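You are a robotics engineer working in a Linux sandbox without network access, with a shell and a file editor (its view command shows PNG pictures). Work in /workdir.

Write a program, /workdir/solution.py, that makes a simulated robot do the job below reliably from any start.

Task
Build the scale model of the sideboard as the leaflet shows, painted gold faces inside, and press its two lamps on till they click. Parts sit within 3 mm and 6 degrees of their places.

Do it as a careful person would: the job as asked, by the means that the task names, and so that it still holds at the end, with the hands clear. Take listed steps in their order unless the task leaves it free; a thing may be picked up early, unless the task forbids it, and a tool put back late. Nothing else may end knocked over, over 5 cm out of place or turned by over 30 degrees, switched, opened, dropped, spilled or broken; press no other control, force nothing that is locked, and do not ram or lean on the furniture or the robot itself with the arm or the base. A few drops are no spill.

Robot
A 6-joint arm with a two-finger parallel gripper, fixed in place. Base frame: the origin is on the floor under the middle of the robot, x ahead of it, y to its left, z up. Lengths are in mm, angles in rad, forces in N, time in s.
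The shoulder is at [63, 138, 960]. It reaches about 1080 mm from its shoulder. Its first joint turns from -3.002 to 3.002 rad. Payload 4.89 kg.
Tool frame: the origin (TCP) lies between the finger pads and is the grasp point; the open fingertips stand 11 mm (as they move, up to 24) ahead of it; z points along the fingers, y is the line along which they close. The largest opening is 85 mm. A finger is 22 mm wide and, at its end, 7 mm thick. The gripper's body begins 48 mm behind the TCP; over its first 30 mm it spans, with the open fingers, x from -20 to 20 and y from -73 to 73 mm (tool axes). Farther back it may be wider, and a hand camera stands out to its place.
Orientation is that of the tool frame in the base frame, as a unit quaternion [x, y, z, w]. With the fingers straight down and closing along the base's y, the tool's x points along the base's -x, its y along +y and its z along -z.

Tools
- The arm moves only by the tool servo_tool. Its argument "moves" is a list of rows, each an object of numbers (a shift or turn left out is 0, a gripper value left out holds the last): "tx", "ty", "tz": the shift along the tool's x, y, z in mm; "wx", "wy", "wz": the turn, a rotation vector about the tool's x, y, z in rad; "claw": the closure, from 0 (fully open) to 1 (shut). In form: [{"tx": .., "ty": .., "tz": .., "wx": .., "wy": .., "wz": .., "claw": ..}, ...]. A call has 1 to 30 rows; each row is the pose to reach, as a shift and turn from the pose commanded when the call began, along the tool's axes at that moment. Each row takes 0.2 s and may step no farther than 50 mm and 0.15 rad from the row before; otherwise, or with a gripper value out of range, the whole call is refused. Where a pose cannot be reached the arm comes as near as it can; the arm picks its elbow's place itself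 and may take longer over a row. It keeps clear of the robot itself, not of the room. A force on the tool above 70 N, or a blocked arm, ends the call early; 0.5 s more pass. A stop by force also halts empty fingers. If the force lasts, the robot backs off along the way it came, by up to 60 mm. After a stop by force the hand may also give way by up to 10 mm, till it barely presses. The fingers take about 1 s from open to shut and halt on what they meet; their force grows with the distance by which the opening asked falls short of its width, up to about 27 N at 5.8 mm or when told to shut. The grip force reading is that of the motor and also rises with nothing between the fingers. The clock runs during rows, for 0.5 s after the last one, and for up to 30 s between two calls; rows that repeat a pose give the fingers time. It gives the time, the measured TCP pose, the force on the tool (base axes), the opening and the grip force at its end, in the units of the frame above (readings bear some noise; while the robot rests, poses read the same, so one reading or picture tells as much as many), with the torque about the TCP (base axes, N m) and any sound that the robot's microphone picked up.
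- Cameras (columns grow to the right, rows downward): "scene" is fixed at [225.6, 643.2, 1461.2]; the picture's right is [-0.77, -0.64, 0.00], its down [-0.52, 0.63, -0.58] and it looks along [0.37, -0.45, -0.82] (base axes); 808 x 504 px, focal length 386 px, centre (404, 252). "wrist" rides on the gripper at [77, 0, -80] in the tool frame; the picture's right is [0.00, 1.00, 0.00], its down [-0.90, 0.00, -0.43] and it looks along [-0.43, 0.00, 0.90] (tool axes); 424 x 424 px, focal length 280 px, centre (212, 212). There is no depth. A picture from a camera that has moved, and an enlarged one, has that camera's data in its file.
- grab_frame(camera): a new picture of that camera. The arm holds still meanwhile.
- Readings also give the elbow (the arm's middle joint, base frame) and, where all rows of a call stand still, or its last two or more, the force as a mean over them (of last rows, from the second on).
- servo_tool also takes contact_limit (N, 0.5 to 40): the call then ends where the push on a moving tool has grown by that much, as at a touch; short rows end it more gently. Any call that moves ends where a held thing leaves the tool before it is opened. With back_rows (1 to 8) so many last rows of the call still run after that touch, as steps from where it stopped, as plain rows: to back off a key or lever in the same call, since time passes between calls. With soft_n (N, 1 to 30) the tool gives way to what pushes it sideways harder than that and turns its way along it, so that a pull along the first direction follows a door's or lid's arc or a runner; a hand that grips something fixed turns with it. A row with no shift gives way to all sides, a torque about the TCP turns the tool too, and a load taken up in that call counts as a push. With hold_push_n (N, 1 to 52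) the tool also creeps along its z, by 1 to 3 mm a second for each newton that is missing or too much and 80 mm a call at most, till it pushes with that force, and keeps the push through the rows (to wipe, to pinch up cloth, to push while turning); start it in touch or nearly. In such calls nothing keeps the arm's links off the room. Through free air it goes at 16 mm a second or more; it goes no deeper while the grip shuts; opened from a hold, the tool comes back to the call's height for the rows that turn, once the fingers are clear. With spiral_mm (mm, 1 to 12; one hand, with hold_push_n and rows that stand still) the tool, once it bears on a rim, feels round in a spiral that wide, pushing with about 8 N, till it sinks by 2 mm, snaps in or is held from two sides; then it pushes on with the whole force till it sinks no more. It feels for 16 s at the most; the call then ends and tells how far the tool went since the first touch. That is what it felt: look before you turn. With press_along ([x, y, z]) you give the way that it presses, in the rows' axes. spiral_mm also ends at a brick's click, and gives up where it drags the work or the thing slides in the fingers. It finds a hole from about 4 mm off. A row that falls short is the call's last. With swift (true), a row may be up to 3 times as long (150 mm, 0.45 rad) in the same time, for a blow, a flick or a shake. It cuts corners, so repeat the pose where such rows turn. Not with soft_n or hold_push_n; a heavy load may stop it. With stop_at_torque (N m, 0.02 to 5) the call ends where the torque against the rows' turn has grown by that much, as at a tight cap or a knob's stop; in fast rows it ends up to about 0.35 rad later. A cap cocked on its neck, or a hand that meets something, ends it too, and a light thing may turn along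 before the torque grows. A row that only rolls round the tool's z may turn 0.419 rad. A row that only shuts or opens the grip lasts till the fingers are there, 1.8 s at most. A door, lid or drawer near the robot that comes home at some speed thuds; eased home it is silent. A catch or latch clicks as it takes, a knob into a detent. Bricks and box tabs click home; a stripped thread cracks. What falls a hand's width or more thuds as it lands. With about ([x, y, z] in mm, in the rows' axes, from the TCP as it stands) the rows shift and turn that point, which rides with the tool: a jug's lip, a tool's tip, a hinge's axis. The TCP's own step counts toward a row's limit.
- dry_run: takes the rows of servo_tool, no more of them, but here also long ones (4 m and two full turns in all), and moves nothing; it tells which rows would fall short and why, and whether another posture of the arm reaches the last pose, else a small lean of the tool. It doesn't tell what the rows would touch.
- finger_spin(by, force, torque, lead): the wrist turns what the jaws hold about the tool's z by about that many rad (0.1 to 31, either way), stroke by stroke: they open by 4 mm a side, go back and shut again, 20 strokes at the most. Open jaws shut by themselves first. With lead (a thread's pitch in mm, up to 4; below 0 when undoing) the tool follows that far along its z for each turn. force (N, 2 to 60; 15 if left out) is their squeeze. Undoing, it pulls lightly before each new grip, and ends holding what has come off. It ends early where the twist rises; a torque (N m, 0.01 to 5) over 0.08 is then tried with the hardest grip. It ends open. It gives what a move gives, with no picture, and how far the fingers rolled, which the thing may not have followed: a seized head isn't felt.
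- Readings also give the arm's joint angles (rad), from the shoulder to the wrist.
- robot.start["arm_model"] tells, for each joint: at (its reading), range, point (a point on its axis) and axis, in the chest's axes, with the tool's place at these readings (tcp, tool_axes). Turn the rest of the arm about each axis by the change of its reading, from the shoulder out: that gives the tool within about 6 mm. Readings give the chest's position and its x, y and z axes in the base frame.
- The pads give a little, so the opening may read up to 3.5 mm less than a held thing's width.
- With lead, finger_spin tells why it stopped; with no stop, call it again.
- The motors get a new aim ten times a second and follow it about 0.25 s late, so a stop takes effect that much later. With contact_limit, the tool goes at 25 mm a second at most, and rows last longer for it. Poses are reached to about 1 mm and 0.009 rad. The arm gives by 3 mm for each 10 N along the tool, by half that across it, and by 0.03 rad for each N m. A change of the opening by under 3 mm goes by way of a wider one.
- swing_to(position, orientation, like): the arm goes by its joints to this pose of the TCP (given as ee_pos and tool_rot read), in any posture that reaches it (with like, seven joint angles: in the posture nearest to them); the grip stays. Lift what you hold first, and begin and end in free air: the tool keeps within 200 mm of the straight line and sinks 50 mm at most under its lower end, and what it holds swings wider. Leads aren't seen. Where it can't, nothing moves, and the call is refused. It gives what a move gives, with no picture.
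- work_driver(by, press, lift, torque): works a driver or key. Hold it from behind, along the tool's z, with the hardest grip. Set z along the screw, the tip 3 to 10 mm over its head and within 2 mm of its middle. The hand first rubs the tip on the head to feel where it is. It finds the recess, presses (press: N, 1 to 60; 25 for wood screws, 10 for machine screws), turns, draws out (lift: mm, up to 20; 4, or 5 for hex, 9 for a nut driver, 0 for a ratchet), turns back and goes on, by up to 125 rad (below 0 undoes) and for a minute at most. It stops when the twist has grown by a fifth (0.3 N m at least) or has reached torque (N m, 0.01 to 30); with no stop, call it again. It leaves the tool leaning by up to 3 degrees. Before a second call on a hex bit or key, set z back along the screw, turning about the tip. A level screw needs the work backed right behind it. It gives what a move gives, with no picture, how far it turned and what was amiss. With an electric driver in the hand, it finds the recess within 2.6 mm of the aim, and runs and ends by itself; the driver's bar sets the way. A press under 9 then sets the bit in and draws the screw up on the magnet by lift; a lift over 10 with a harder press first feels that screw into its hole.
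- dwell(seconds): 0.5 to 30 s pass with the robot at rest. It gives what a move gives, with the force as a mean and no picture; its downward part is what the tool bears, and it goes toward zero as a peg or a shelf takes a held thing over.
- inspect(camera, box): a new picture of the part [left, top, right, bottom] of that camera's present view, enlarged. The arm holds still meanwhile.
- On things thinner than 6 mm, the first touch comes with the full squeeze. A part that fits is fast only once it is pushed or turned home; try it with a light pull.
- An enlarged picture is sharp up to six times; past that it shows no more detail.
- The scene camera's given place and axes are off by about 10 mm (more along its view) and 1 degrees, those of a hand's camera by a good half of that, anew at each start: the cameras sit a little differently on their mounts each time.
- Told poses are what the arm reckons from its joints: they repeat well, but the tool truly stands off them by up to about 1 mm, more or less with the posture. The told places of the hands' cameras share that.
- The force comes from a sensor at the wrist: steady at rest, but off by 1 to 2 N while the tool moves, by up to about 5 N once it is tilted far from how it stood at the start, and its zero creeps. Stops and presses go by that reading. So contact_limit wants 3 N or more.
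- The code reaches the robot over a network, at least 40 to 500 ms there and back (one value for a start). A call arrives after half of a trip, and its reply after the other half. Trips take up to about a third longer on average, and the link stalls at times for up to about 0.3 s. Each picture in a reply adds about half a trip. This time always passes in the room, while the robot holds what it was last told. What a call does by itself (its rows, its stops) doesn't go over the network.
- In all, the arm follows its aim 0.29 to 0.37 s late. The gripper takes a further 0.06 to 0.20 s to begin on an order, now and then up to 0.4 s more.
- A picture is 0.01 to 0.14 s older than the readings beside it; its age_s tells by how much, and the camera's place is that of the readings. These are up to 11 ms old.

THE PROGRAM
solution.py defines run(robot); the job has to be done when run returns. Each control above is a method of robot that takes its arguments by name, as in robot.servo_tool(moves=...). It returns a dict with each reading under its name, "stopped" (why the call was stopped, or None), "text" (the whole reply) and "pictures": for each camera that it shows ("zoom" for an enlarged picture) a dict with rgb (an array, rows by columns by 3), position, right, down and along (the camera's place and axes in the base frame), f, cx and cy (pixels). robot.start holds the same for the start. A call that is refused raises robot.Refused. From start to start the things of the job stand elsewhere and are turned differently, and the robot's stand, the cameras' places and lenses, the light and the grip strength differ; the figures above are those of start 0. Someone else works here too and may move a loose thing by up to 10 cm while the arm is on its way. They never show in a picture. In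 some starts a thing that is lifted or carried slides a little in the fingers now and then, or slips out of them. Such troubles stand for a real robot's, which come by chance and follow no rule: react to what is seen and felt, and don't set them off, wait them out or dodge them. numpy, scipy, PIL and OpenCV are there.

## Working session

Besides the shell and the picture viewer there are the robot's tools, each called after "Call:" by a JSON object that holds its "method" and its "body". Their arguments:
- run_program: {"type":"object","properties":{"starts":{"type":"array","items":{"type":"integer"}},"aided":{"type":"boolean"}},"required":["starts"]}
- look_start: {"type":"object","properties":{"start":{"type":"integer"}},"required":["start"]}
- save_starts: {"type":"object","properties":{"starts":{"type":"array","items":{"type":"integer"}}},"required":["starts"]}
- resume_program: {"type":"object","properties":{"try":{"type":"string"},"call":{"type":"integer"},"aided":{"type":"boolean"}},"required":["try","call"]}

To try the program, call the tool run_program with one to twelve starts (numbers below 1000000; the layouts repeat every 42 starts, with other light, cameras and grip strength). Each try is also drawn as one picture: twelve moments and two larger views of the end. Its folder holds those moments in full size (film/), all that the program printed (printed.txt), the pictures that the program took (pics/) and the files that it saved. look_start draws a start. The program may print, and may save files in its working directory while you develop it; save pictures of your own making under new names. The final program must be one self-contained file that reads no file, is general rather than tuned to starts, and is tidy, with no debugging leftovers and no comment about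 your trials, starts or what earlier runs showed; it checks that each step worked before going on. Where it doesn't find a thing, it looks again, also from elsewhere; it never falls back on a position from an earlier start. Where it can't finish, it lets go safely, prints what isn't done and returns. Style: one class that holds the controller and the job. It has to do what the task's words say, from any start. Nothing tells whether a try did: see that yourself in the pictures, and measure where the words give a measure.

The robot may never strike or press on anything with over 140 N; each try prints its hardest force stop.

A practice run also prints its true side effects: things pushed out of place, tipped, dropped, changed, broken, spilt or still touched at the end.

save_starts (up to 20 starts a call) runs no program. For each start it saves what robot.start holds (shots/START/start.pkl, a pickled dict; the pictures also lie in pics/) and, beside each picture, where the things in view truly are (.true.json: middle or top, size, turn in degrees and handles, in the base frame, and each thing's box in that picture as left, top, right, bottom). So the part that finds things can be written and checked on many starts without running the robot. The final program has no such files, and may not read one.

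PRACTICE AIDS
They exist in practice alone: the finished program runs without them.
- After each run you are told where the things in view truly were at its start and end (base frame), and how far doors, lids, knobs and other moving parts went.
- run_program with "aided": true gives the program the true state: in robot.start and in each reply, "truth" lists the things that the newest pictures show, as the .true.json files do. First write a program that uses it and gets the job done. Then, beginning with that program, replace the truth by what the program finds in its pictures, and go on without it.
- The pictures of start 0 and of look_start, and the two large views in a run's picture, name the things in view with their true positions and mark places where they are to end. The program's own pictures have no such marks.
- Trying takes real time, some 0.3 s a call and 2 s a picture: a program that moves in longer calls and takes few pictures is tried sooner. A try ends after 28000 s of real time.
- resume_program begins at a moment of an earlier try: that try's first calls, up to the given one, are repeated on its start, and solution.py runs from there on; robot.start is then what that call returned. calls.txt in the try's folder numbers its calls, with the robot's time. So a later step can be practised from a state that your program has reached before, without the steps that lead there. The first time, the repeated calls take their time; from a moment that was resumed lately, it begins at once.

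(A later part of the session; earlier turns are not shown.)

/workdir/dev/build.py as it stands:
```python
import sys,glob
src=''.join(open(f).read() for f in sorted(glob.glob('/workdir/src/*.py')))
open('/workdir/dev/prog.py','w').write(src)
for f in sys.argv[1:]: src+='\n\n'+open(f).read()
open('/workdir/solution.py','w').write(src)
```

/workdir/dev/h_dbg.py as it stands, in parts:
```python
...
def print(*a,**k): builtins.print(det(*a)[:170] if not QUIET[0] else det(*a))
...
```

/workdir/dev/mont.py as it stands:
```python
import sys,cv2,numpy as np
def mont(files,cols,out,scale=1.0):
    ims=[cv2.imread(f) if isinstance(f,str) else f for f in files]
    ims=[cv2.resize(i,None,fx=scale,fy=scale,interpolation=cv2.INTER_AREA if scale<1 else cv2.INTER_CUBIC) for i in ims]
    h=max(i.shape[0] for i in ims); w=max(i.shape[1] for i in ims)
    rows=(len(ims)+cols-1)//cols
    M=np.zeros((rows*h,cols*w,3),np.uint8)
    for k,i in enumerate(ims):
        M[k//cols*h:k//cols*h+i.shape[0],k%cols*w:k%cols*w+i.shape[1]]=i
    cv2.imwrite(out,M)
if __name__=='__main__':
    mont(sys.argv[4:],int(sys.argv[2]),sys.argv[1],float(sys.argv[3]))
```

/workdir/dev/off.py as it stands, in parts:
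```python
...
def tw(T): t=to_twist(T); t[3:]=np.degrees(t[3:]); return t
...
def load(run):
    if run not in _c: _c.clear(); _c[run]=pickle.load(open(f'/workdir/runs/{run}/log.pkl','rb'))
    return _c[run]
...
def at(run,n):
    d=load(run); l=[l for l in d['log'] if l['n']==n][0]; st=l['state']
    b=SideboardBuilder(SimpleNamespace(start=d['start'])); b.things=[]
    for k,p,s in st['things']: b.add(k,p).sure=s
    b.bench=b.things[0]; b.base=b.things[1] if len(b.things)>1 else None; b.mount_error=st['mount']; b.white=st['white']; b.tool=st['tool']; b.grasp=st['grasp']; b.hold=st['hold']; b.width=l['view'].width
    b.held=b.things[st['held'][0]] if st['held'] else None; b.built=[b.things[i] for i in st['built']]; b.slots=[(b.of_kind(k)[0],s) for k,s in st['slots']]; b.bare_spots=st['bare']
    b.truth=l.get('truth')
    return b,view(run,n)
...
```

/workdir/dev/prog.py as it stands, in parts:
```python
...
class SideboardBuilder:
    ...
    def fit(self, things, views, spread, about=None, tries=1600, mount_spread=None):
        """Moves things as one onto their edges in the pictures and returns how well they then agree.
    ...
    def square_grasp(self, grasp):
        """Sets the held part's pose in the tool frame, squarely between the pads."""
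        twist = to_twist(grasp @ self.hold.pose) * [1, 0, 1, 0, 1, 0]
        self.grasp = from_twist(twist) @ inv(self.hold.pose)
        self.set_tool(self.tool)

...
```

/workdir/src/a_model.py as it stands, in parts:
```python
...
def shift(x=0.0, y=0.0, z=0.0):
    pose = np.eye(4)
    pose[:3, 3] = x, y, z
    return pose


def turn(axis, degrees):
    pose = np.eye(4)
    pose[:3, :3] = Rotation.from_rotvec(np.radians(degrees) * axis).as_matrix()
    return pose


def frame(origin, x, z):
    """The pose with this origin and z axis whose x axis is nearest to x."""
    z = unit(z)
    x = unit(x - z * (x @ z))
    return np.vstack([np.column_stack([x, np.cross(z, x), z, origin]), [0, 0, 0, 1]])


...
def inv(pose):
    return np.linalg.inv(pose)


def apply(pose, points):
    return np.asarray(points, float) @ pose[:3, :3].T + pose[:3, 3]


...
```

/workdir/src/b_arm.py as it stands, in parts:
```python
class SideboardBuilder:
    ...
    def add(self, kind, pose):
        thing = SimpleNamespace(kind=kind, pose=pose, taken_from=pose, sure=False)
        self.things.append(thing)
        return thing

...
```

View /workdir/start0/pics/000_scene.png

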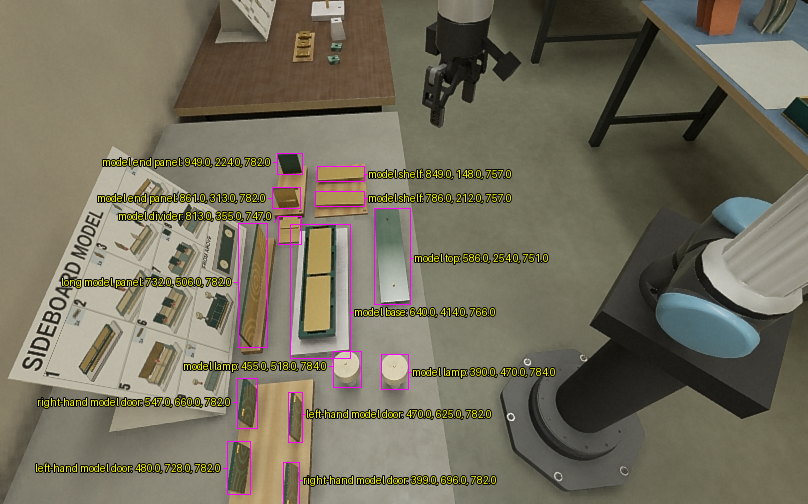

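```bash
cd /workdir && for r in runs/019_* runs/020_*; do echo == $r; grep -n -B7 "LOST" $r/detail.txt 2>/dev/null | grep -E "LOST|^[0-9]+-[a-z]" | cut -c1-120; done; python3 - <<'E'
import pickle
d=pickle.load(open('/workdir/runs/020_start0/log.pkl','rb'))
am=d['start']['arm_model']
print(am if not isinstance(am,dict) else {k:v for k,v in am.items()})
print(d['start'].keys())
import cv2; print(cv2.__version__)
E
cat runs/020_start5/detail.txt | tail -22 | cut -c1-150
```

```text
== runs/019_start0
== runs/019_start1
== runs/019_start2
== runs/019_start6
== runs/020_start0
== runs/020_start1
37-end panel #63 (5, ([0. , 0. , 64.4]), (-1.0), 0.0, 'base')
42: LOST #74 at [-78.1 80.3 100.5] call began [0.1 -0.7 35.]
== runs/020_start2
72-shelf #143 (45, ([0. , 0. , 22.8]), (-1.0), 0.4, 'base')
77: LOST #154 at [-160.4 216.4 152.3] call began [-0.4 0.5 35.]
== runs/020_start3
76-shelf #154 (45, ([0. , 0. , 22.8]), (-1.0), 0.4, 'base')
81: LOST #165 at [-114.4 172.3 150.6] call began [0.4 0.3 35.]
87-shelf #178 (45, ([0. , 0. , 22.8]), (-0.98), 0.4, 'base')
92: LOST #189 at [ 1.3 23.4 157.] call began [1.1 -0.1 34.7]
== runs/020_start4
== runs/020_start5
{'at': [-0.02217, -0.00087, 0.0, 1.76976, 1.77011, 1.57237, -0.02304], 'range': [[-2.96706, 2.96706], [-1.65806, 1.95477], [0.0, 0.0], [0.03491, 2.86234], [-1.15192, 4.76475], [-2.96706, 2.96706], [-3.05433, 3.05433]], 'point': [[60.0, 0.0, 0.0], [63.1, 138.0, 0.0], [63.1, 138.0, 0.0], [59.8, 7.0, 425.0], [444.1, -1.5, 347.8], [446.9, 125.4, 347.8], [547.0, 123.0, 248.0]], 'axis': [[0.0, 0.0, 1.0], [0.0222, 0.9998, 0.0], [0.0, 0.0, 0.0], [0.0222, 0.9998, 0.0], [-0.0222, -0.9998, 0.0], [-0.9998, 0.0222, -0.0011], [0.0011, -0.0016, -1.0]], 'slides': [False, False, False, False, False, False, False], 'tcp': [547.1, 122.8, 105.9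], 'tool_axes': [[-1.0, -0.0008, -0.0011], [-0.0008, 1.0, -0.0016], [0.0011, -0.0016, -1.0]]}
dict_keys(['stopped', 'text', 't', 'ee_pos', 'tool_rot', 'force', 'wrist_torque', 'width', 'grip_force', 'joint angles', 'elbow', 'chest position', 'chest axes', 'truth', 'pictures', 'arm_model'])
4.12.0
the lamp is no longer where it was; trying again
 id lamp (0.85, 0.71)
 study v133 lamp True [0.72, 0.85] [-418.5 160.9 1.2 90. 0.1] true-est [0.2 0.8 -1.3] tilt 0/0
lamp #365 (44.0, ([0. , 0. , 85.1]), (-1.0), 0.0, 'base')
 pre v134 0.86 [-418.4 161. 1.2 90. 0.1]
 pre v135 0.71 [-418.4 161.2 1.2 90. 0.1]
the lamp is no longer where it was; trying again
 id lamp (0.85, 0.71)
 study v137 lamp True [0.71, 0.85] [-418.6 161. 1. 90.1 0.] true-est [0.1 0.6 -1.2] tilt 0/0
lamp #375 (44.0, ([0. , 0. , 85.1]), (-1.0), 0.0, 'base')
 pre v138 0.89 [-418.6 161.1 1. 90.1 0.]
 pre v139 0.72 [-418.3 161.2 1. 90.1 0.]
the lamp is no longer where it was; trying again
 id lamp (0.82, 0.69)
 study v141 lamp True [0.72, 0.82] [-418.6 161.2 0.9 89.3 0.1] true-est [-0. 0.7 -1.] tilt 0/0
lamp #385 (44.0, ([0. , 0. , 85.1]), (-1.0), 0.0, 'base')
 pre v142 0.88 [-418.6 161.1 0.9 89.3 0.1]
 pre v143 0.76 [-418.4 161.5 0.8 89.3 0.1]
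the lamp is no longer where it was; trying again
Stopped: the lamp could not be put in its place. Not done: lamp
JUDGE no base
t 696.8 cpu 56 calls 391 pics 143
```

```bash
cd /workdir && python3 - <<'E'
import re,glob
for r in sorted(glob.glob('runs/019_*')+glob.glob('runs/020_*')):
    try: L=open(r+'/detail.txt').read().split('\n')
    except: continue
    cur=None;prev=None;out=[]
    for l in L:
        m=re.match(r'^([a-z ]+) #\d+ \(',l)
        if m: cur=m.group(1); prev=None; k=0; out.append(cur[:4]+':')
        m=re.match(r' grasp v(\d+) #\d+ [\d.]+ \[(.*?)\] true-est \[(.*?)\]',l)
        if m:
            g=[float(x) for x in m.group(2).split()]; e=[float(x) for x in m.group(3).split()]
            z=g[1]-e[2]
            if prev is not None and abs(z-prev)>3: out[-1]+=f'slide{z-prev:.0f}@{k}'
            prev=z; k+=1
        if 'LOST' in l: out[-1]+='LOST'
    print(r[5:],' '.join(out))
E
```

```text
019_start0 divi: divi: end : end : end : shel: shel: shel: shel: shel: shel:
019_start1 divi: end : end : end : end : end : end :
019_start2 divi: end :slide5@1 end :
019_start6 divi: end :
020_start0 divi: divi: end : end : shel: shel: back: left: left: righ: righ: top: lamp: lamp:
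020_start1 divi: end :LOST
020_start2 divi: end :slide4@1 end : shel: shel:LOST
020_start3 divi: divi: end : end : shel: shel:LOST shel:LOST shel: back: back:slide54@1slide-38@2slide3@4
020_start4 divi: divi: end : end : shel: shel: back: left: left: righ: righ: top: lamp: lamp:
020_start5 divi: end : end : shel: shel: back: left: left: righ: righ: top: lamp: lamp: lamp: lamp: lamp: lamp:
```

```bash
cd /workdir && ls runs/020_start3/v08[2-5]* && python3 dev/mont.py /tmp/m.png 3 0.55 runs/020_start3/v08[235]*.jpg $(ls runs/020_start0/v*aimback* | head -3) && grep -A9 "^back panel" runs/020_start[045]/detail.txt | cut -c1-140 | grep grasp
```

```text
runs/020_start3/v082_aimbackpanel.jpg
runs/020_start3/v083_aimbackpanel.jpg
runs/020_start3/v085_aimbackpanel.jpg
runs/020_start0/detail.txt- grasp v70 #199 0.70 [-1.1 0.2 0.1] true-est [0.5 -0.4 0.6] tilt 0/0
runs/020_start0/detail.txt- grasp v71 #202 0.44 [-1.1 -2. 0.1] true-est [1.6 -0.3 -1.8] tilt 0/0
runs/020_start0/detail.txt- grasp v73 #205 0.72 [-1.1 -2.6 0.1] true-est [0.5 -0.4 -2.5] tilt 0/0
runs/020_start0/detail.txt- grasp v74 #207 0.67 [-1.1 -2.2 0.1] true-est [0.9 0. -2.2] tilt 0/0
runs/020_start4/detail.txt- grasp v68 #193 0.63 [1.3 -0.2 -0.2] true-est [1.5 -0. 0.1] tilt 0/0
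runs/020_start4/detail.txt- grasp v69 #196 0.45 [1.3 -0.2 -0.2] true-est [1. -0.5 0.5] tilt 0/0
runs/020_start4/detail.txt- grasp v71 #199 0.41 [1.3 0.1 -0.2] true-est [0.9 0.1 0.8] tilt 0/0
runs/020_start4/detail.txt- grasp v72 #201 0.45 [1.3 -0.3 -0.2] true-est [1. -0.6 0.6] tilt 0/0
runs/020_start4/detail.txt- grasp v73 #203 0.42 [1.3 -0.6 -0.2] true-est [1.3 0.1 0.] tilt 0/0
runs/020_start4/detail.txt- grasp v74 #205 0.44 [1.3 -2.3 -0.2] true-est [1.2 -0.8 -1.2] tilt 0/0
runs/020_start5/detail.txt- grasp v67 #192 0.73 [-1.1 -0.9 -0.2] true-est [0.7 0.3 0.5] tilt 0/0
runs/020_start5/detail.txt- grasp v68 #195 0.67 [-1.1 1.7 -0.2] true-est [0.1 0.2 3.2] tilt 0/0
runs/020_start5/detail.txt- grasp v70 #198 0.74 [-1.1 1.7 -0.2] true-est [0.9 -0.1 4.] tilt 0/0
runs/020_start5/detail.txt- grasp v71 #200 0.68 [-1.1 1.6 -0.2] true-est [1.4 0.1 3.1] tilt 0/0
runs/020_start5/detail.txt- grasp v72 #202 0.67 [-1.1 1.6 -0.2] true-est [0.8 0.6 3.6] tilt 0/0
```

View /tmp/m.png

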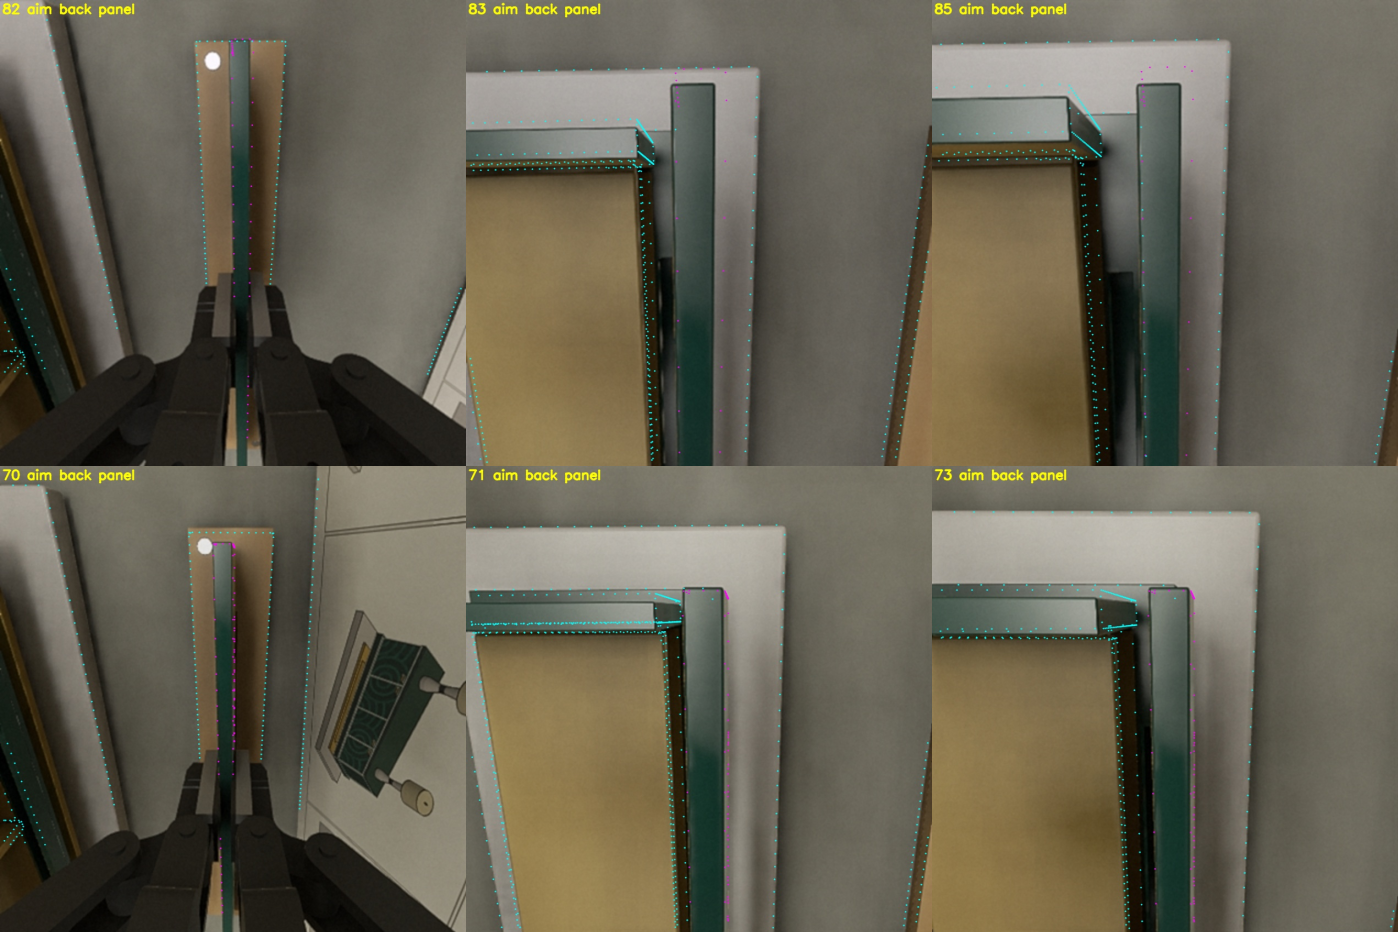

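```bash
cd /workdir && python3 dev/build.py && cat > /tmp/t.py <<'E'
import sys; sys.path.insert(0,'/workdir/dev')
from off import *
for run,ns in (('020_start3',(83,85,86,87)),('020_start0',(71,73,74)),('020_start4',(69,71,72,73,74)),('020_start5',(68,70,71,72))):
    b0,_=at(run,ns[0]); g0=b0.grasp
    for n in ns:
        out=[]
        for ys in (0.3,1.2):
            b,v=at(run,n); b.square_grasp(g0)
            about = frame(b.tool[:3, 3], np.cross(b.tool[:3, 1], Z), Z)
            s=b.fit([b.held],[v],(0.05,ys,12,0.05,0.05,0.05 if ys<1 else 0.5),about,3200)
            out+= [round(s,2),tw(inv(b.tool@g0)@b.held.pose)[[1,2,5]]]
        print(run,n,*out)
E
python3 /tmp/t.py; for s in 0 4 5; do echo == $s; grep -E "^mount|^ base|^[a-z]+ ?[a-z]* #|home" runs/020_start$s/detail.txt | sed -E 's/\(.*//' | tr '\n' ' ' | sed -E 's/ base v/ v/g; s/home [a-z ]+#[0-9]+ True/H/g; s/ ([a-z]+ ?[a-z]*) #[0-9]+/\n\1/g' | cut -c1-150; done
```

```text
020_start3 83 0.34 [0.2 9.  0. ] 0.5 [ 0.2 -0.9  0.2]
020_start3 85 0.39 [ 0.3 -3.2  0. ] 0.56 [ 0.3 -0.8  0.2]
020_start3 86 0.42 [ 0.3 -3.2  0. ] 0.57 [ 0.3 -0.8  0.2]
020_start3 87 0.56 [ 0.2 -3.3  0. ] 0.56 [ 0.4 -0.7  0. ]
020_start0 71 0.44 [ 0.1  2.1 -0. ] 0.59 [-1.5  6.4  0.2]
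020_start0 73 0.72 [0.  2.9 0. ] 0.73 [-0.1  3.   0.1]
020_start0 74 0.67 [-0.   2.2  0. ] 0.66 [-0.2  1.9  0.1]
020_start4 69 0.45 [0.1 0.  0. ] 0.48 [0.1 0.2 0. ]
020_start4 71 0.43 [ 0.1 -0.1  0. ] 0.49 [ 0.3  2.1 -0.1]
020_start4 72 0.49 [0.1 0.4 0. ] 0.47 [0.1 0.6 0. ]
020_start4 73 0.42 [0.1 0.5 0. ] 0.45 [ 0.2  0.9 -0. ]
020_start4 74 0.5 [0.  4.2 0. ] 0.5 [0.2 8.9 0. ]
020_start5 68 0.67 [ 0.2 -2.6  0. ] 0.75 [ 0.8 -2.7 -0.1]
020_start5 70 0.74 [ 0.1 -2.6  0. ] 0.77 [-0.2 -2.6  0.2]
020_start5 71 0.68 [ 0.1 -2.5  0. ] 0.72 [-0.  -2.6  0.1]
020_start5 72 0.67 [ 0.1 -2.5  0. ] 0.7 [-0.1 -0.5  0.1]
== 0
mount [3.5 -3.4 -6.2 0.2 -0.6 -0.2] base [640. 412.8 739.9] 200
divider   H [0.2 -1.3 0.2 0.2 -0.2 0.1]
divider   v30 0.81 [0.9 -0.3 0.]  H [-0.5 -0.1 -1.7 -0.2 -0.3 0.3]  v34 0.88 [0. -0.1 0.]
end panel   v39 0.89 [-0.7 0.8 -0.1]  H [-0.9 -0.5 0. -0.4 0.1 -0.1]  v41 0.85 [-0. 0.1 0.]
end panel   v46 0.9 [-0.2 -0.3 0.]  H [0.3 0.1 -0.1 0.3 0. -0.4]  v50 0.88 [0.2 -0.6 0.]
shelf   v55 0.67 [0.7 0.1 -0.]  H [0.4 1.1 -0.2 -0.4 1.2 0.2]  v58 0.76 [-0.3 0.2 0.]
shelf   v63 0.87 [0.6 0.1 -0.1]  H [-0.3 0.3 -0.4 0.1 0.3 -0.1]  v67 0.71 [-0.9 -0.2 0.]
back panel   v72 0.81 [0.2 0.4 0.]  H [0. -1. 1.8 -0.3 -0.2 0.1]  v75 0.71 [-0.3 -0.5 0.1]
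left door   v80 0.81 [0.2 0.7 0.]  H [-0.1 0.4 0.3 -0. 0.1 0.2]  v83 0.75 [-0.5 0.1 -0.]
left door   v88 0.81 [-0.1 0. -0.]  H [0.2 0.1 0.4 -0.1 0.1 -0.2]  v91 0.74 [0.5 -0.5 0.]
right door   v96 0.78 [-0.1 0.3 -0.1]  H [0.3 -0.3 0. 0.3 -0. 0.2]  v99 0.7 [0. -0.1 0.]
right door   v104 0.78 [0.3 -0.2 0.]  H [-0.2 -0.2 -1.9 0.5 -0.5 -0.3]  v107 0.61 [-0.5 -0.5 -0.]
top   v112 0.58 [-1.9 -0. 0.]  H [-0.3 0.8 1.4 -0. 0.1 -0.3]  v116 0.73 [0.8 0.1 0.]
lamp   v121 0.88 [0.2 0.1 -0.1]  H [-3.5 1.1 1.5 -0. 0.1 0.]  v123 0.55 [-0. 0. 0.]
lamp   v128 0.9 [0.3 0.6 -0.1]  H [-0.2 0.3 1. 0.1 0.1 -0.1]  v130 0.52 [0. -0. -0.] 
== 4
mount [-0.3 -1.6 -7.4 -0.3 0.1 -0.3] base [604.7 377.8 740.2] 206
divider   H [0.3 -0.2 -0.6 0.1 -0.1 -0.1]
divider   v32 0.81 [-0.5 -0.2 0.1]  H [0.3 -0.1 0.1 0.4 -0.2 0.1]  v35 0.89 [0.3 0.1 -0.]
end panel   v40 0.88 [0.1 0.1 -0.1]  H [-0.4 -0.1 -0. 0. 0.1 0.]  v42 0.84 [0.1 0. -0.]
end panel   v47 0.88 [0.2 0.2 -0.]  H [-3. 0.8 0.2 -2.8 -0.8 -0.9]  v49 0.89 [0.3 -2. -0.6]
shelf   v54 0.7 [0.6 -1.1 -0.4]  H [0.7 0.6 -0.6 0.3 -0.1 -0.1]  v57 0.73 [-0.1 -0.7 -0.3]
shelf   v62 0.8 [-0.4 -0.5 -0.1]  H [0.1 -0. -0.3 0.2 0.2 0.]  v65 0.7 [0.4 0. -0.1]
back panel   v70 0.77 [0.2 -0.2 -0.]  H [-0.2 0.3 1.3 -0.5 -0.1 -0.1]  v75 0.83 [-0.1 -0.1 -0.]
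left door   v80 0.81 [0.3 0.2 0.]  H [0.4 -0.3 -0.2 0.1 -0.2 -0.]  v87 0.72 [0. -0. -0.]
left door   v92 0.76 [-0.2 0.2 0.1]  H [0.9 -0.9 -0.1 0.7 0.8 -0.2]  v96 0.69 [0.3 -0.2 -0.]
right door   v101 0.78 [-0. 0.2 0.]  H [0.4 0.2 -0.2 0. -0.1 0.1]  v108 0.68 [0. 0. 0.1]
right door   v113 0.75 [-0.1 -0.1 0.]  H [0.4 -0.4 -0.2 -0. 0. 0.1]  v118 0.66 [-0.1 -0.1 -0.1]
top   v123 0.52 [-0. 0. 0.]  H [0.1 1.1 5. -0.2 0.2 -0.]  v125 0.71 [-0. -0.1 -0.]
lamp   v130 0.88 [-0.1 0.2 -0.1]  H [0.4 0.3 1.7 -0.2 -0.1 0.]  v132 0.54 [-0. 0. 0.]
lamp   v137 0.9 [-0. 0.1 -0.]  H [0.3 -0.9 1.2 -0.2 -0. -0.2]  v140 0.5 [-0. -0. -0.] 
== 5
mount [2.9 -0. 6.6 0.8 -0.3 -0.1] base [534.4 377.8 740.1] 184
divider   v23 0.78 [0.8 -0.3 0.]  H [-0.1 -4.5 -1.4 -1.2 0.1 0.4]  v27 0.9 [-0.1 0.1 0.]
end panel   v32 0.87 [-0.3 0.3 -0.]  H [-1.3 -0.2 -0.7 -0.1 0.8 -0.1]  v36 0.81 [-0.3 0.3 0.]
end panel   v41 0.88 [-0.1 0.1 0.1]  H [0.6 0.4 -0.3 0. 0. -0.3]  v43 0.89 [-0.3 -0.5 0.]
shelf   v48 0.7 [0.3 -0.1 0.]  H [4.6 0.8 0.5 0. 0. -0.2]  v53 0.76 [0.2 -0.1 -0.1]
shelf   v58 0.79 [0.6 -0.1 -0.]  H [-0.3 -0. -0.2 0.2 0.1 -0.1]  v64 0.76 [-0.2 0.2 -0.]
back panel   v69 0.62 [-0.5 -0.2 0.]  H [-0.4 0. -3.4 -0. -0.1 -0.1]  v73 0.74 [-0.2 -0.1 -0.1]
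left door   v78 0.78 [0.2 0.4 0.1]  H [0.7 0.6 0.1 -0.1 -0. 0.2]  v81 0.75 [-0.1 0. -0.]
left door   v86 0.78 [1.1 -0.1 0.1]  H [0.3 -0.1 0.1 -0. -0.2 -0.2]  v89 0.73 [0.4 -0.1 -0.1]
right door   v94 0.77 [-0.6 0.3 0.]  H [-0.3 0.2 0.5 -0. -0. -0.1]  v99 0.67 [0. -0. -0.1]
right door   v104 0.73 [-0.5 -0.3 0.]  H [0.8 -0. 0.1 0.6 -0.2 0.2]  v109 0.72 [-0. -0. -0.]
top   v114 0.0 [0. -0. 0.]  H [-1.1 0.9 3. 0.7 0.1 0.2]  v118 0.78 [-0.1 0.2 0.1]
lamp   v123 0.89 [0.3 -0.1 -0.1]  H [0.1 0.3 1.5 0. -0.3 -0.1]  v125 0.55 [-0. 0. 0.]
lamp 
lamp 
lamp 
lamp 
lamp  
```

```bash
cd /workdir && cat > /tmp/t.py <<'E'
import sys; sys.path.insert(0,'/workdir/dev')
from off import *
for run in ('020_start0','020_start4','020_start5'):
    d=load(run); print(run); last=None
    for l in d['log'][-26:]:
        tr={t['name']+str(i):t for i,t in enumerate(l['truth'])}
        base=[t for t in l['truth'] if 'base' in t['name']]
        if base: B=shift(*base[0]['centre'][:2],740)@turn(Z,base[0]['yaw'])
        s=' '.join(f"{t['name'][6:10]}{apply(inv(B),t['centre'])}y{t['yaw']}t{t.get('tilt')}" for t in l['truth'] if ('top' in t['name'] or 'lamp' in t['name']) and t['centre'][2]>840)
        if s!=last: print(l['n'],base[0]['centre'] if base else '',base[0]['yaw'] if base else '',s)
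        last=s
print(d['log'][-30]['truth'][0])
E
python3 /tmp/t.py | sed -E 's/ +/ /g' | cut -c1-170; grep -A14 "^top" runs/020_start0/detail.txt | tail -9; grep -A9 "^lamp" runs/020_start0/detail.txt | head -12
```

```text
020_start0
105 [640.0, 414.0, 766.0] -45.0 
111 [640.0, 414.0, 766.0] -45.0 top[ -1.4 -1.4 160. ]y-45.0t0
113 [640.0, 414.0, 766.0] -45.0 top[ -1.4 -0. 130. ]y-45.0t0
114 [640.0, 414.0, 766.0] -45.0 top[ -0. -1.4 129. ]y-46.0t0
115 [640.0, 414.0, 766.0] -45.0 top[ -1.4 -0. 131. ]y-45.0t0
116 [640.0, 414.0, 766.0] -45.0 top[ -1.4 -0. 116. ]y-45.0t0
120 [640.0, 414.0, 766.0] -45.0 top[ -1.4 -0. 116. ]y-45.0t0 lamp[ 93.3 -1.4 203. ]y138.0t0
122 [640.0, 414.0, 766.0] -45.0 top[ -1.4 -0. 116. ]y-45.0t0 lamp[ 93.3 -0. 174. ]y138.0t0
123 [640.0, 414.0, 766.0] -45.0 top[ -1.4 -1.4 116. ]y-45.0t0 lamp[ 90.5 -2.8 164. ]y138.0t0
127 [640.0, 414.0, 766.0] -45.0 top[ -1.4 -1.4 116. ]y-45.0t0 lamp[-91.9 -1.4 203. ]y8.0t0 lamp[ 90.5 -2.8 164. ]y138.0t0
128 [640.0, 414.0, 766.0] -45.0 top[ -1.4 -1.4 116. ]y-45.0t0 lamp[-91.9 -1.4 204. ]y8.0t0 lamp[ 90.5 -2.8 164. ]y138.0t0
129 [640.0, 414.0, 766.0] -45.0 top[ -1.4 -1.4 116. ]y-45.0t0 lamp[-92.6 -0.7 174. ]y8.0t0 lamp[ 90.5 -2.8 164. ]y138.0t0
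130 [640.0, 414.0, 766.0] -45.0 top[ -0. -1.4 116. ]y-46.0t0 lamp[-92.6 -0.7 164. ]y8.0t0 lamp[ 91.2 -2.1 164. ]y137.0t0
020_start4
115 [604.0, 377.0, 766.0] -46.0 
122 [604.0, 377.0, 766.0] -46.0 top[ -0.7 0.7 160. ]y-45.0t1
124 [604.0, 377.0, 766.0] -46.0 top[ 0. 0. 130.]y-45.0t1
125 [604.0, 377.0, 766.0] -46.0 top[ -0.7 0.7 117. ]y-45.0t0
129 [604.0, 377.0, 766.0] -46.0 top[ -0.7 0.7 117. ]y-45.0t0 lamp[ 92.7 -0.5 204. ]y95.0t0
131 [604.0, 377.0, 766.0] -46.0 top[ -0.7 0.7 117. ]y-45.0t0 lamp[ 92.6 0.9 174. ]y95.0t0
132 [604.0, 377.0, 766.0] -46.0 top[ 0. 0. 116.]y-45.0t0 lamp[ 92.6 0.9 164. ]y95.0t0
136 [604.0, 377.0, 766.0] -46.0 top[ 0. 0. 116.]y-45.0t0 lamp[ 92.6 0.9 164. ]y95.0t0 lamp[-93.3 -0.2 203. ]y99.0t0
138 [604.0, 377.0, 766.0] -46.0 top[ 0. 0. 116.]y-45.0t0 lamp[ 92.6 0.9 164. ]y95.0t0 lamp[-94. -0.9 174. ]y99.0t0
139 [604.0, 377.0, 766.0] -46.0 top[ 0. 0. 116.]y-45.0t0 lamp[ 92.6 0.9 164. ]y95.0t0 lamp[-92.6 -0.9 174. ]y99.0t0
140 [604.0, 377.0, 766.0] -46.0 top[ 0. 0. 116.]y-45.0t0 lamp[ 91.2 0.9 164. ]y95.0t0 lamp[-92.6 -0.9 164. ]y99.0t0
020_start5
118 [534.0, 378.0, 766.0] -45.0 top[ -1.4 -0. 116. ]y-45.0t0
122 [534.0, 378.0, 766.0] -45.0 top[ -1.4 -0. 116. ]y-45.0t0 lamp[ 93.3 -0. 203. ]y114.0t0
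123 [534.0, 378.0, 766.0] -45.0 top[ -1.4 -0. 116. ]y-45.0t0 lamp[ 92.6 0.7 203. ]y114.0t0
124 [534.0, 378.0, 766.0] -45.0 top[ -1.4 -0. 116. ]y-45.0t0 lamp[ 92.6 0.7 174. ]y113.0t0
125 [534.0, 378.0, 766.0] -45.0 top[ -0.7 0.7 116. ]y-45.0t0 lamp[ 91.2 0.7 164. ]y113.0t0
{'name': 'model end panel', 'centre': [447.0, 465.0, 818.0], 'size': [49.0, 10.0, 72.0], 'yaw': -135.0, 'tilt': 0, 'foot_top_z': [782.0, 854.0]}
 grasp v113 #316 0.57 [0.5 0.1 0.3] true-est [-1.7 0.3 0.1] tilt 0/0
 grasp v114 #318 0.57 [1. 0. 0.3] true-est [-0.7 0.5 0.3] tilt 0/0
 grasp v115 #320 0.53 [0.9 0.1 0.4] true-est [-1.2 0.5 1.1] tilt 0/0
 home top #321 True [-0.3 0.8 1.4 -0. 0.1 -0.3]
 base v116 0.73 [0.8 0.1 0.]
 seated top v116 True [0.73, 0.6] [-0.7 0.3 0.7 -0.2 0.3 0.1] true-est [-1.2 0.7 -0.2] tilt 0/0 t 701.8
lamp #326 (44.0, ([0. , 0. , 85.1]), (-1.0), 0.0, 'base')
 pre v117 0.86 [-204.7 -56.4 0.3 44.8 0.1]
 pre v118 0.81 [-204.4 -56.2 0.3 44.8 0.1]
lamp #326 (44.0, ([0. , 0. , 85.1]), (-1.0), 0.0, 'base')
 pre v117 0.86 [-204.7 -56.4 0.3 44.8 0.1]
 pre v118 0.81 [-204.4 -56.2 0.3 44.8 0.1]
 grasp v119 #333 0.71 [-0.3 -0.1 -0.1] true-est [0.2 0.6 -0.2] tilt 0/0
 grasp v120 #336 0.79 [-0.3 -0.1 -0.] true-est [-0.2 0.2 -0.] tilt 0/0
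 base v121 0.88 [0.2 0.1 -0.1]
 grasp v122 #339 0.78 [-0.2 -0.1 -0.] true-est [0. 0.6 -0.2] tilt 0/0
 #341 it sank and bears again, or is held from two sides; the commanded pose is now the w=44.1 snap
 home lamp #341 True [-3.5 1.1 1.5 -0. 0.1 0.]
 base v123 0.55 [-0. 0. 0.]
--
lamp #345 (44.0, ([0. , 0. , 85.1]), (-1.0), 0.0, 'base')
```

```bash
cd /workdir && cat > /tmp/t.py <<'E'
import sys,glob; sys.path.insert(0,'/workdir/dev')
from off import *
import os
seen=set()
for r in sorted(glob.glob('/workdir/runs/019_*')+glob.glob('/workdir/runs/020_*')):
    run=os.path.basename(r); d=load(run)
    t0=d['start'].get('truth'); t0=t0.get('things') if isinstance(t0,dict) else t0
    if not t0: continue
    for t in t0:
        if t['name'] not in seen: seen.add(t['name']); print(t)
    known=[(t['name'],np.array(t['centre'])) for t in t0]; out=[]
    for l in d['log']:
        held=[l['state']['things'][i][0] for i in l['state']['held']]
        for t in l['truth']:
            c=np.array(t['centre'])
            if not any(n==t['name'] and np.linalg.norm(c-p)<5 for n,p in known):
                known.append((t['name'],c))
                if c[2]<800 and not held: out.append(f"v{l['n']} {t['name'][6:]} {c}")
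    print(run,out)
E
python3 /tmp/t.py | sed -E 's/ +/ /g' | cut -c1-330
```

```text
{'name': 'model end panel', 'centre': [861.0, 313.0, 782.0], 'size': [49.0, 10.0, 72.0], 'yaw': 45.0, 'tilt': 0, 'foot_top_z': [746.0, 818.0]}
{'name': 'model divider', 'centre': [813.0, 355.0, 747.0], 'size': [49.0, 15.0, 72.0], 'yaw': -136.0, 'tilt': 98, 'foot_top_z': [735.0, 760.0]}
{'name': 'model shelf', 'centre': [786.0, 212.0, 757.0], 'size': [119.0, 45.0, 5.0], 'yaw': 41.0, 'tilt': 0, 'foot_top_z': [755.0, 760.0]}
{'name': 'long model panel', 'centre': [732.0, 506.0, 782.0], 'size': [256.0, 5.0, 72.0], 'yaw': -45.0, 'tilt': 0, 'foot_top_z': [746.0, 818.0]}
{'name': 'left-hand model door', 'centre': [470.0, 625.0, 782.0], 'size': [63.0, 7.0, 72.0], 'yaw': -45.0, 'tilt': 0, 'foot_top_z': [746.0, 818.0]}
{'name': 'right-hand model door', 'centre': [399.0, 696.0, 782.0], 'size': [63.0, 7.0, 72.0], 'yaw': -45.0, 'tilt': 0, 'foot_top_z': [746.0, 818.0]}
{'name': 'model top', 'centre': [586.0, 254.0, 751.0], 'size': [258.0, 60.0, 21.0], 'yaw': -45.0, 'tilt': 0, 'foot_top_z': [740.0, 761.0]}
{'name': 'model lamp', 'centre': [390.0, 470.0, 784.0], 'size': [44.0, 44.0, 88.0], 'yaw': 8.0, 'tilt': 0, 'foot_top_z': [740.0, 828.0]}
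{'name': 'model base', 'centre': [640.0, 414.0, 766.0], 'size': [300.0, 110.0, 52.0], 'yaw': -45.0, 'tilt': 0, 'foot_top_z': [740.0, 792.0]}
019_start0 ['v23 divider [319. 565. 747.]']
019_start1 ['v1 base [640. 343. 766.]']
019_start2 ['v1 base [534. 378. 766.]']
019_start6 []
020_start0 ['v24 divider [321. 565. 747.]']
020_start1 ['v1 base [640. 343. 766.]', 'v29 end panel [797. 301. 749.]']
020_start2 ['v1 base [534. 378. 766.]']
020_start3 ['v24 divider [531. 758. 747.]', 'v58 shelf [642. 154. 753.]', 'v66 shelf [682. 183. 758.]', 'v98 odel panel [596. 367. 792.]', 'v108 odel panel [623. 394. 752.]']
020_start4 ['v1 base [605. 378. 766.]', 'v26 divider [989. 51. 747.]']
020_start5 ['v1 base [534. 378. 766.]']
```

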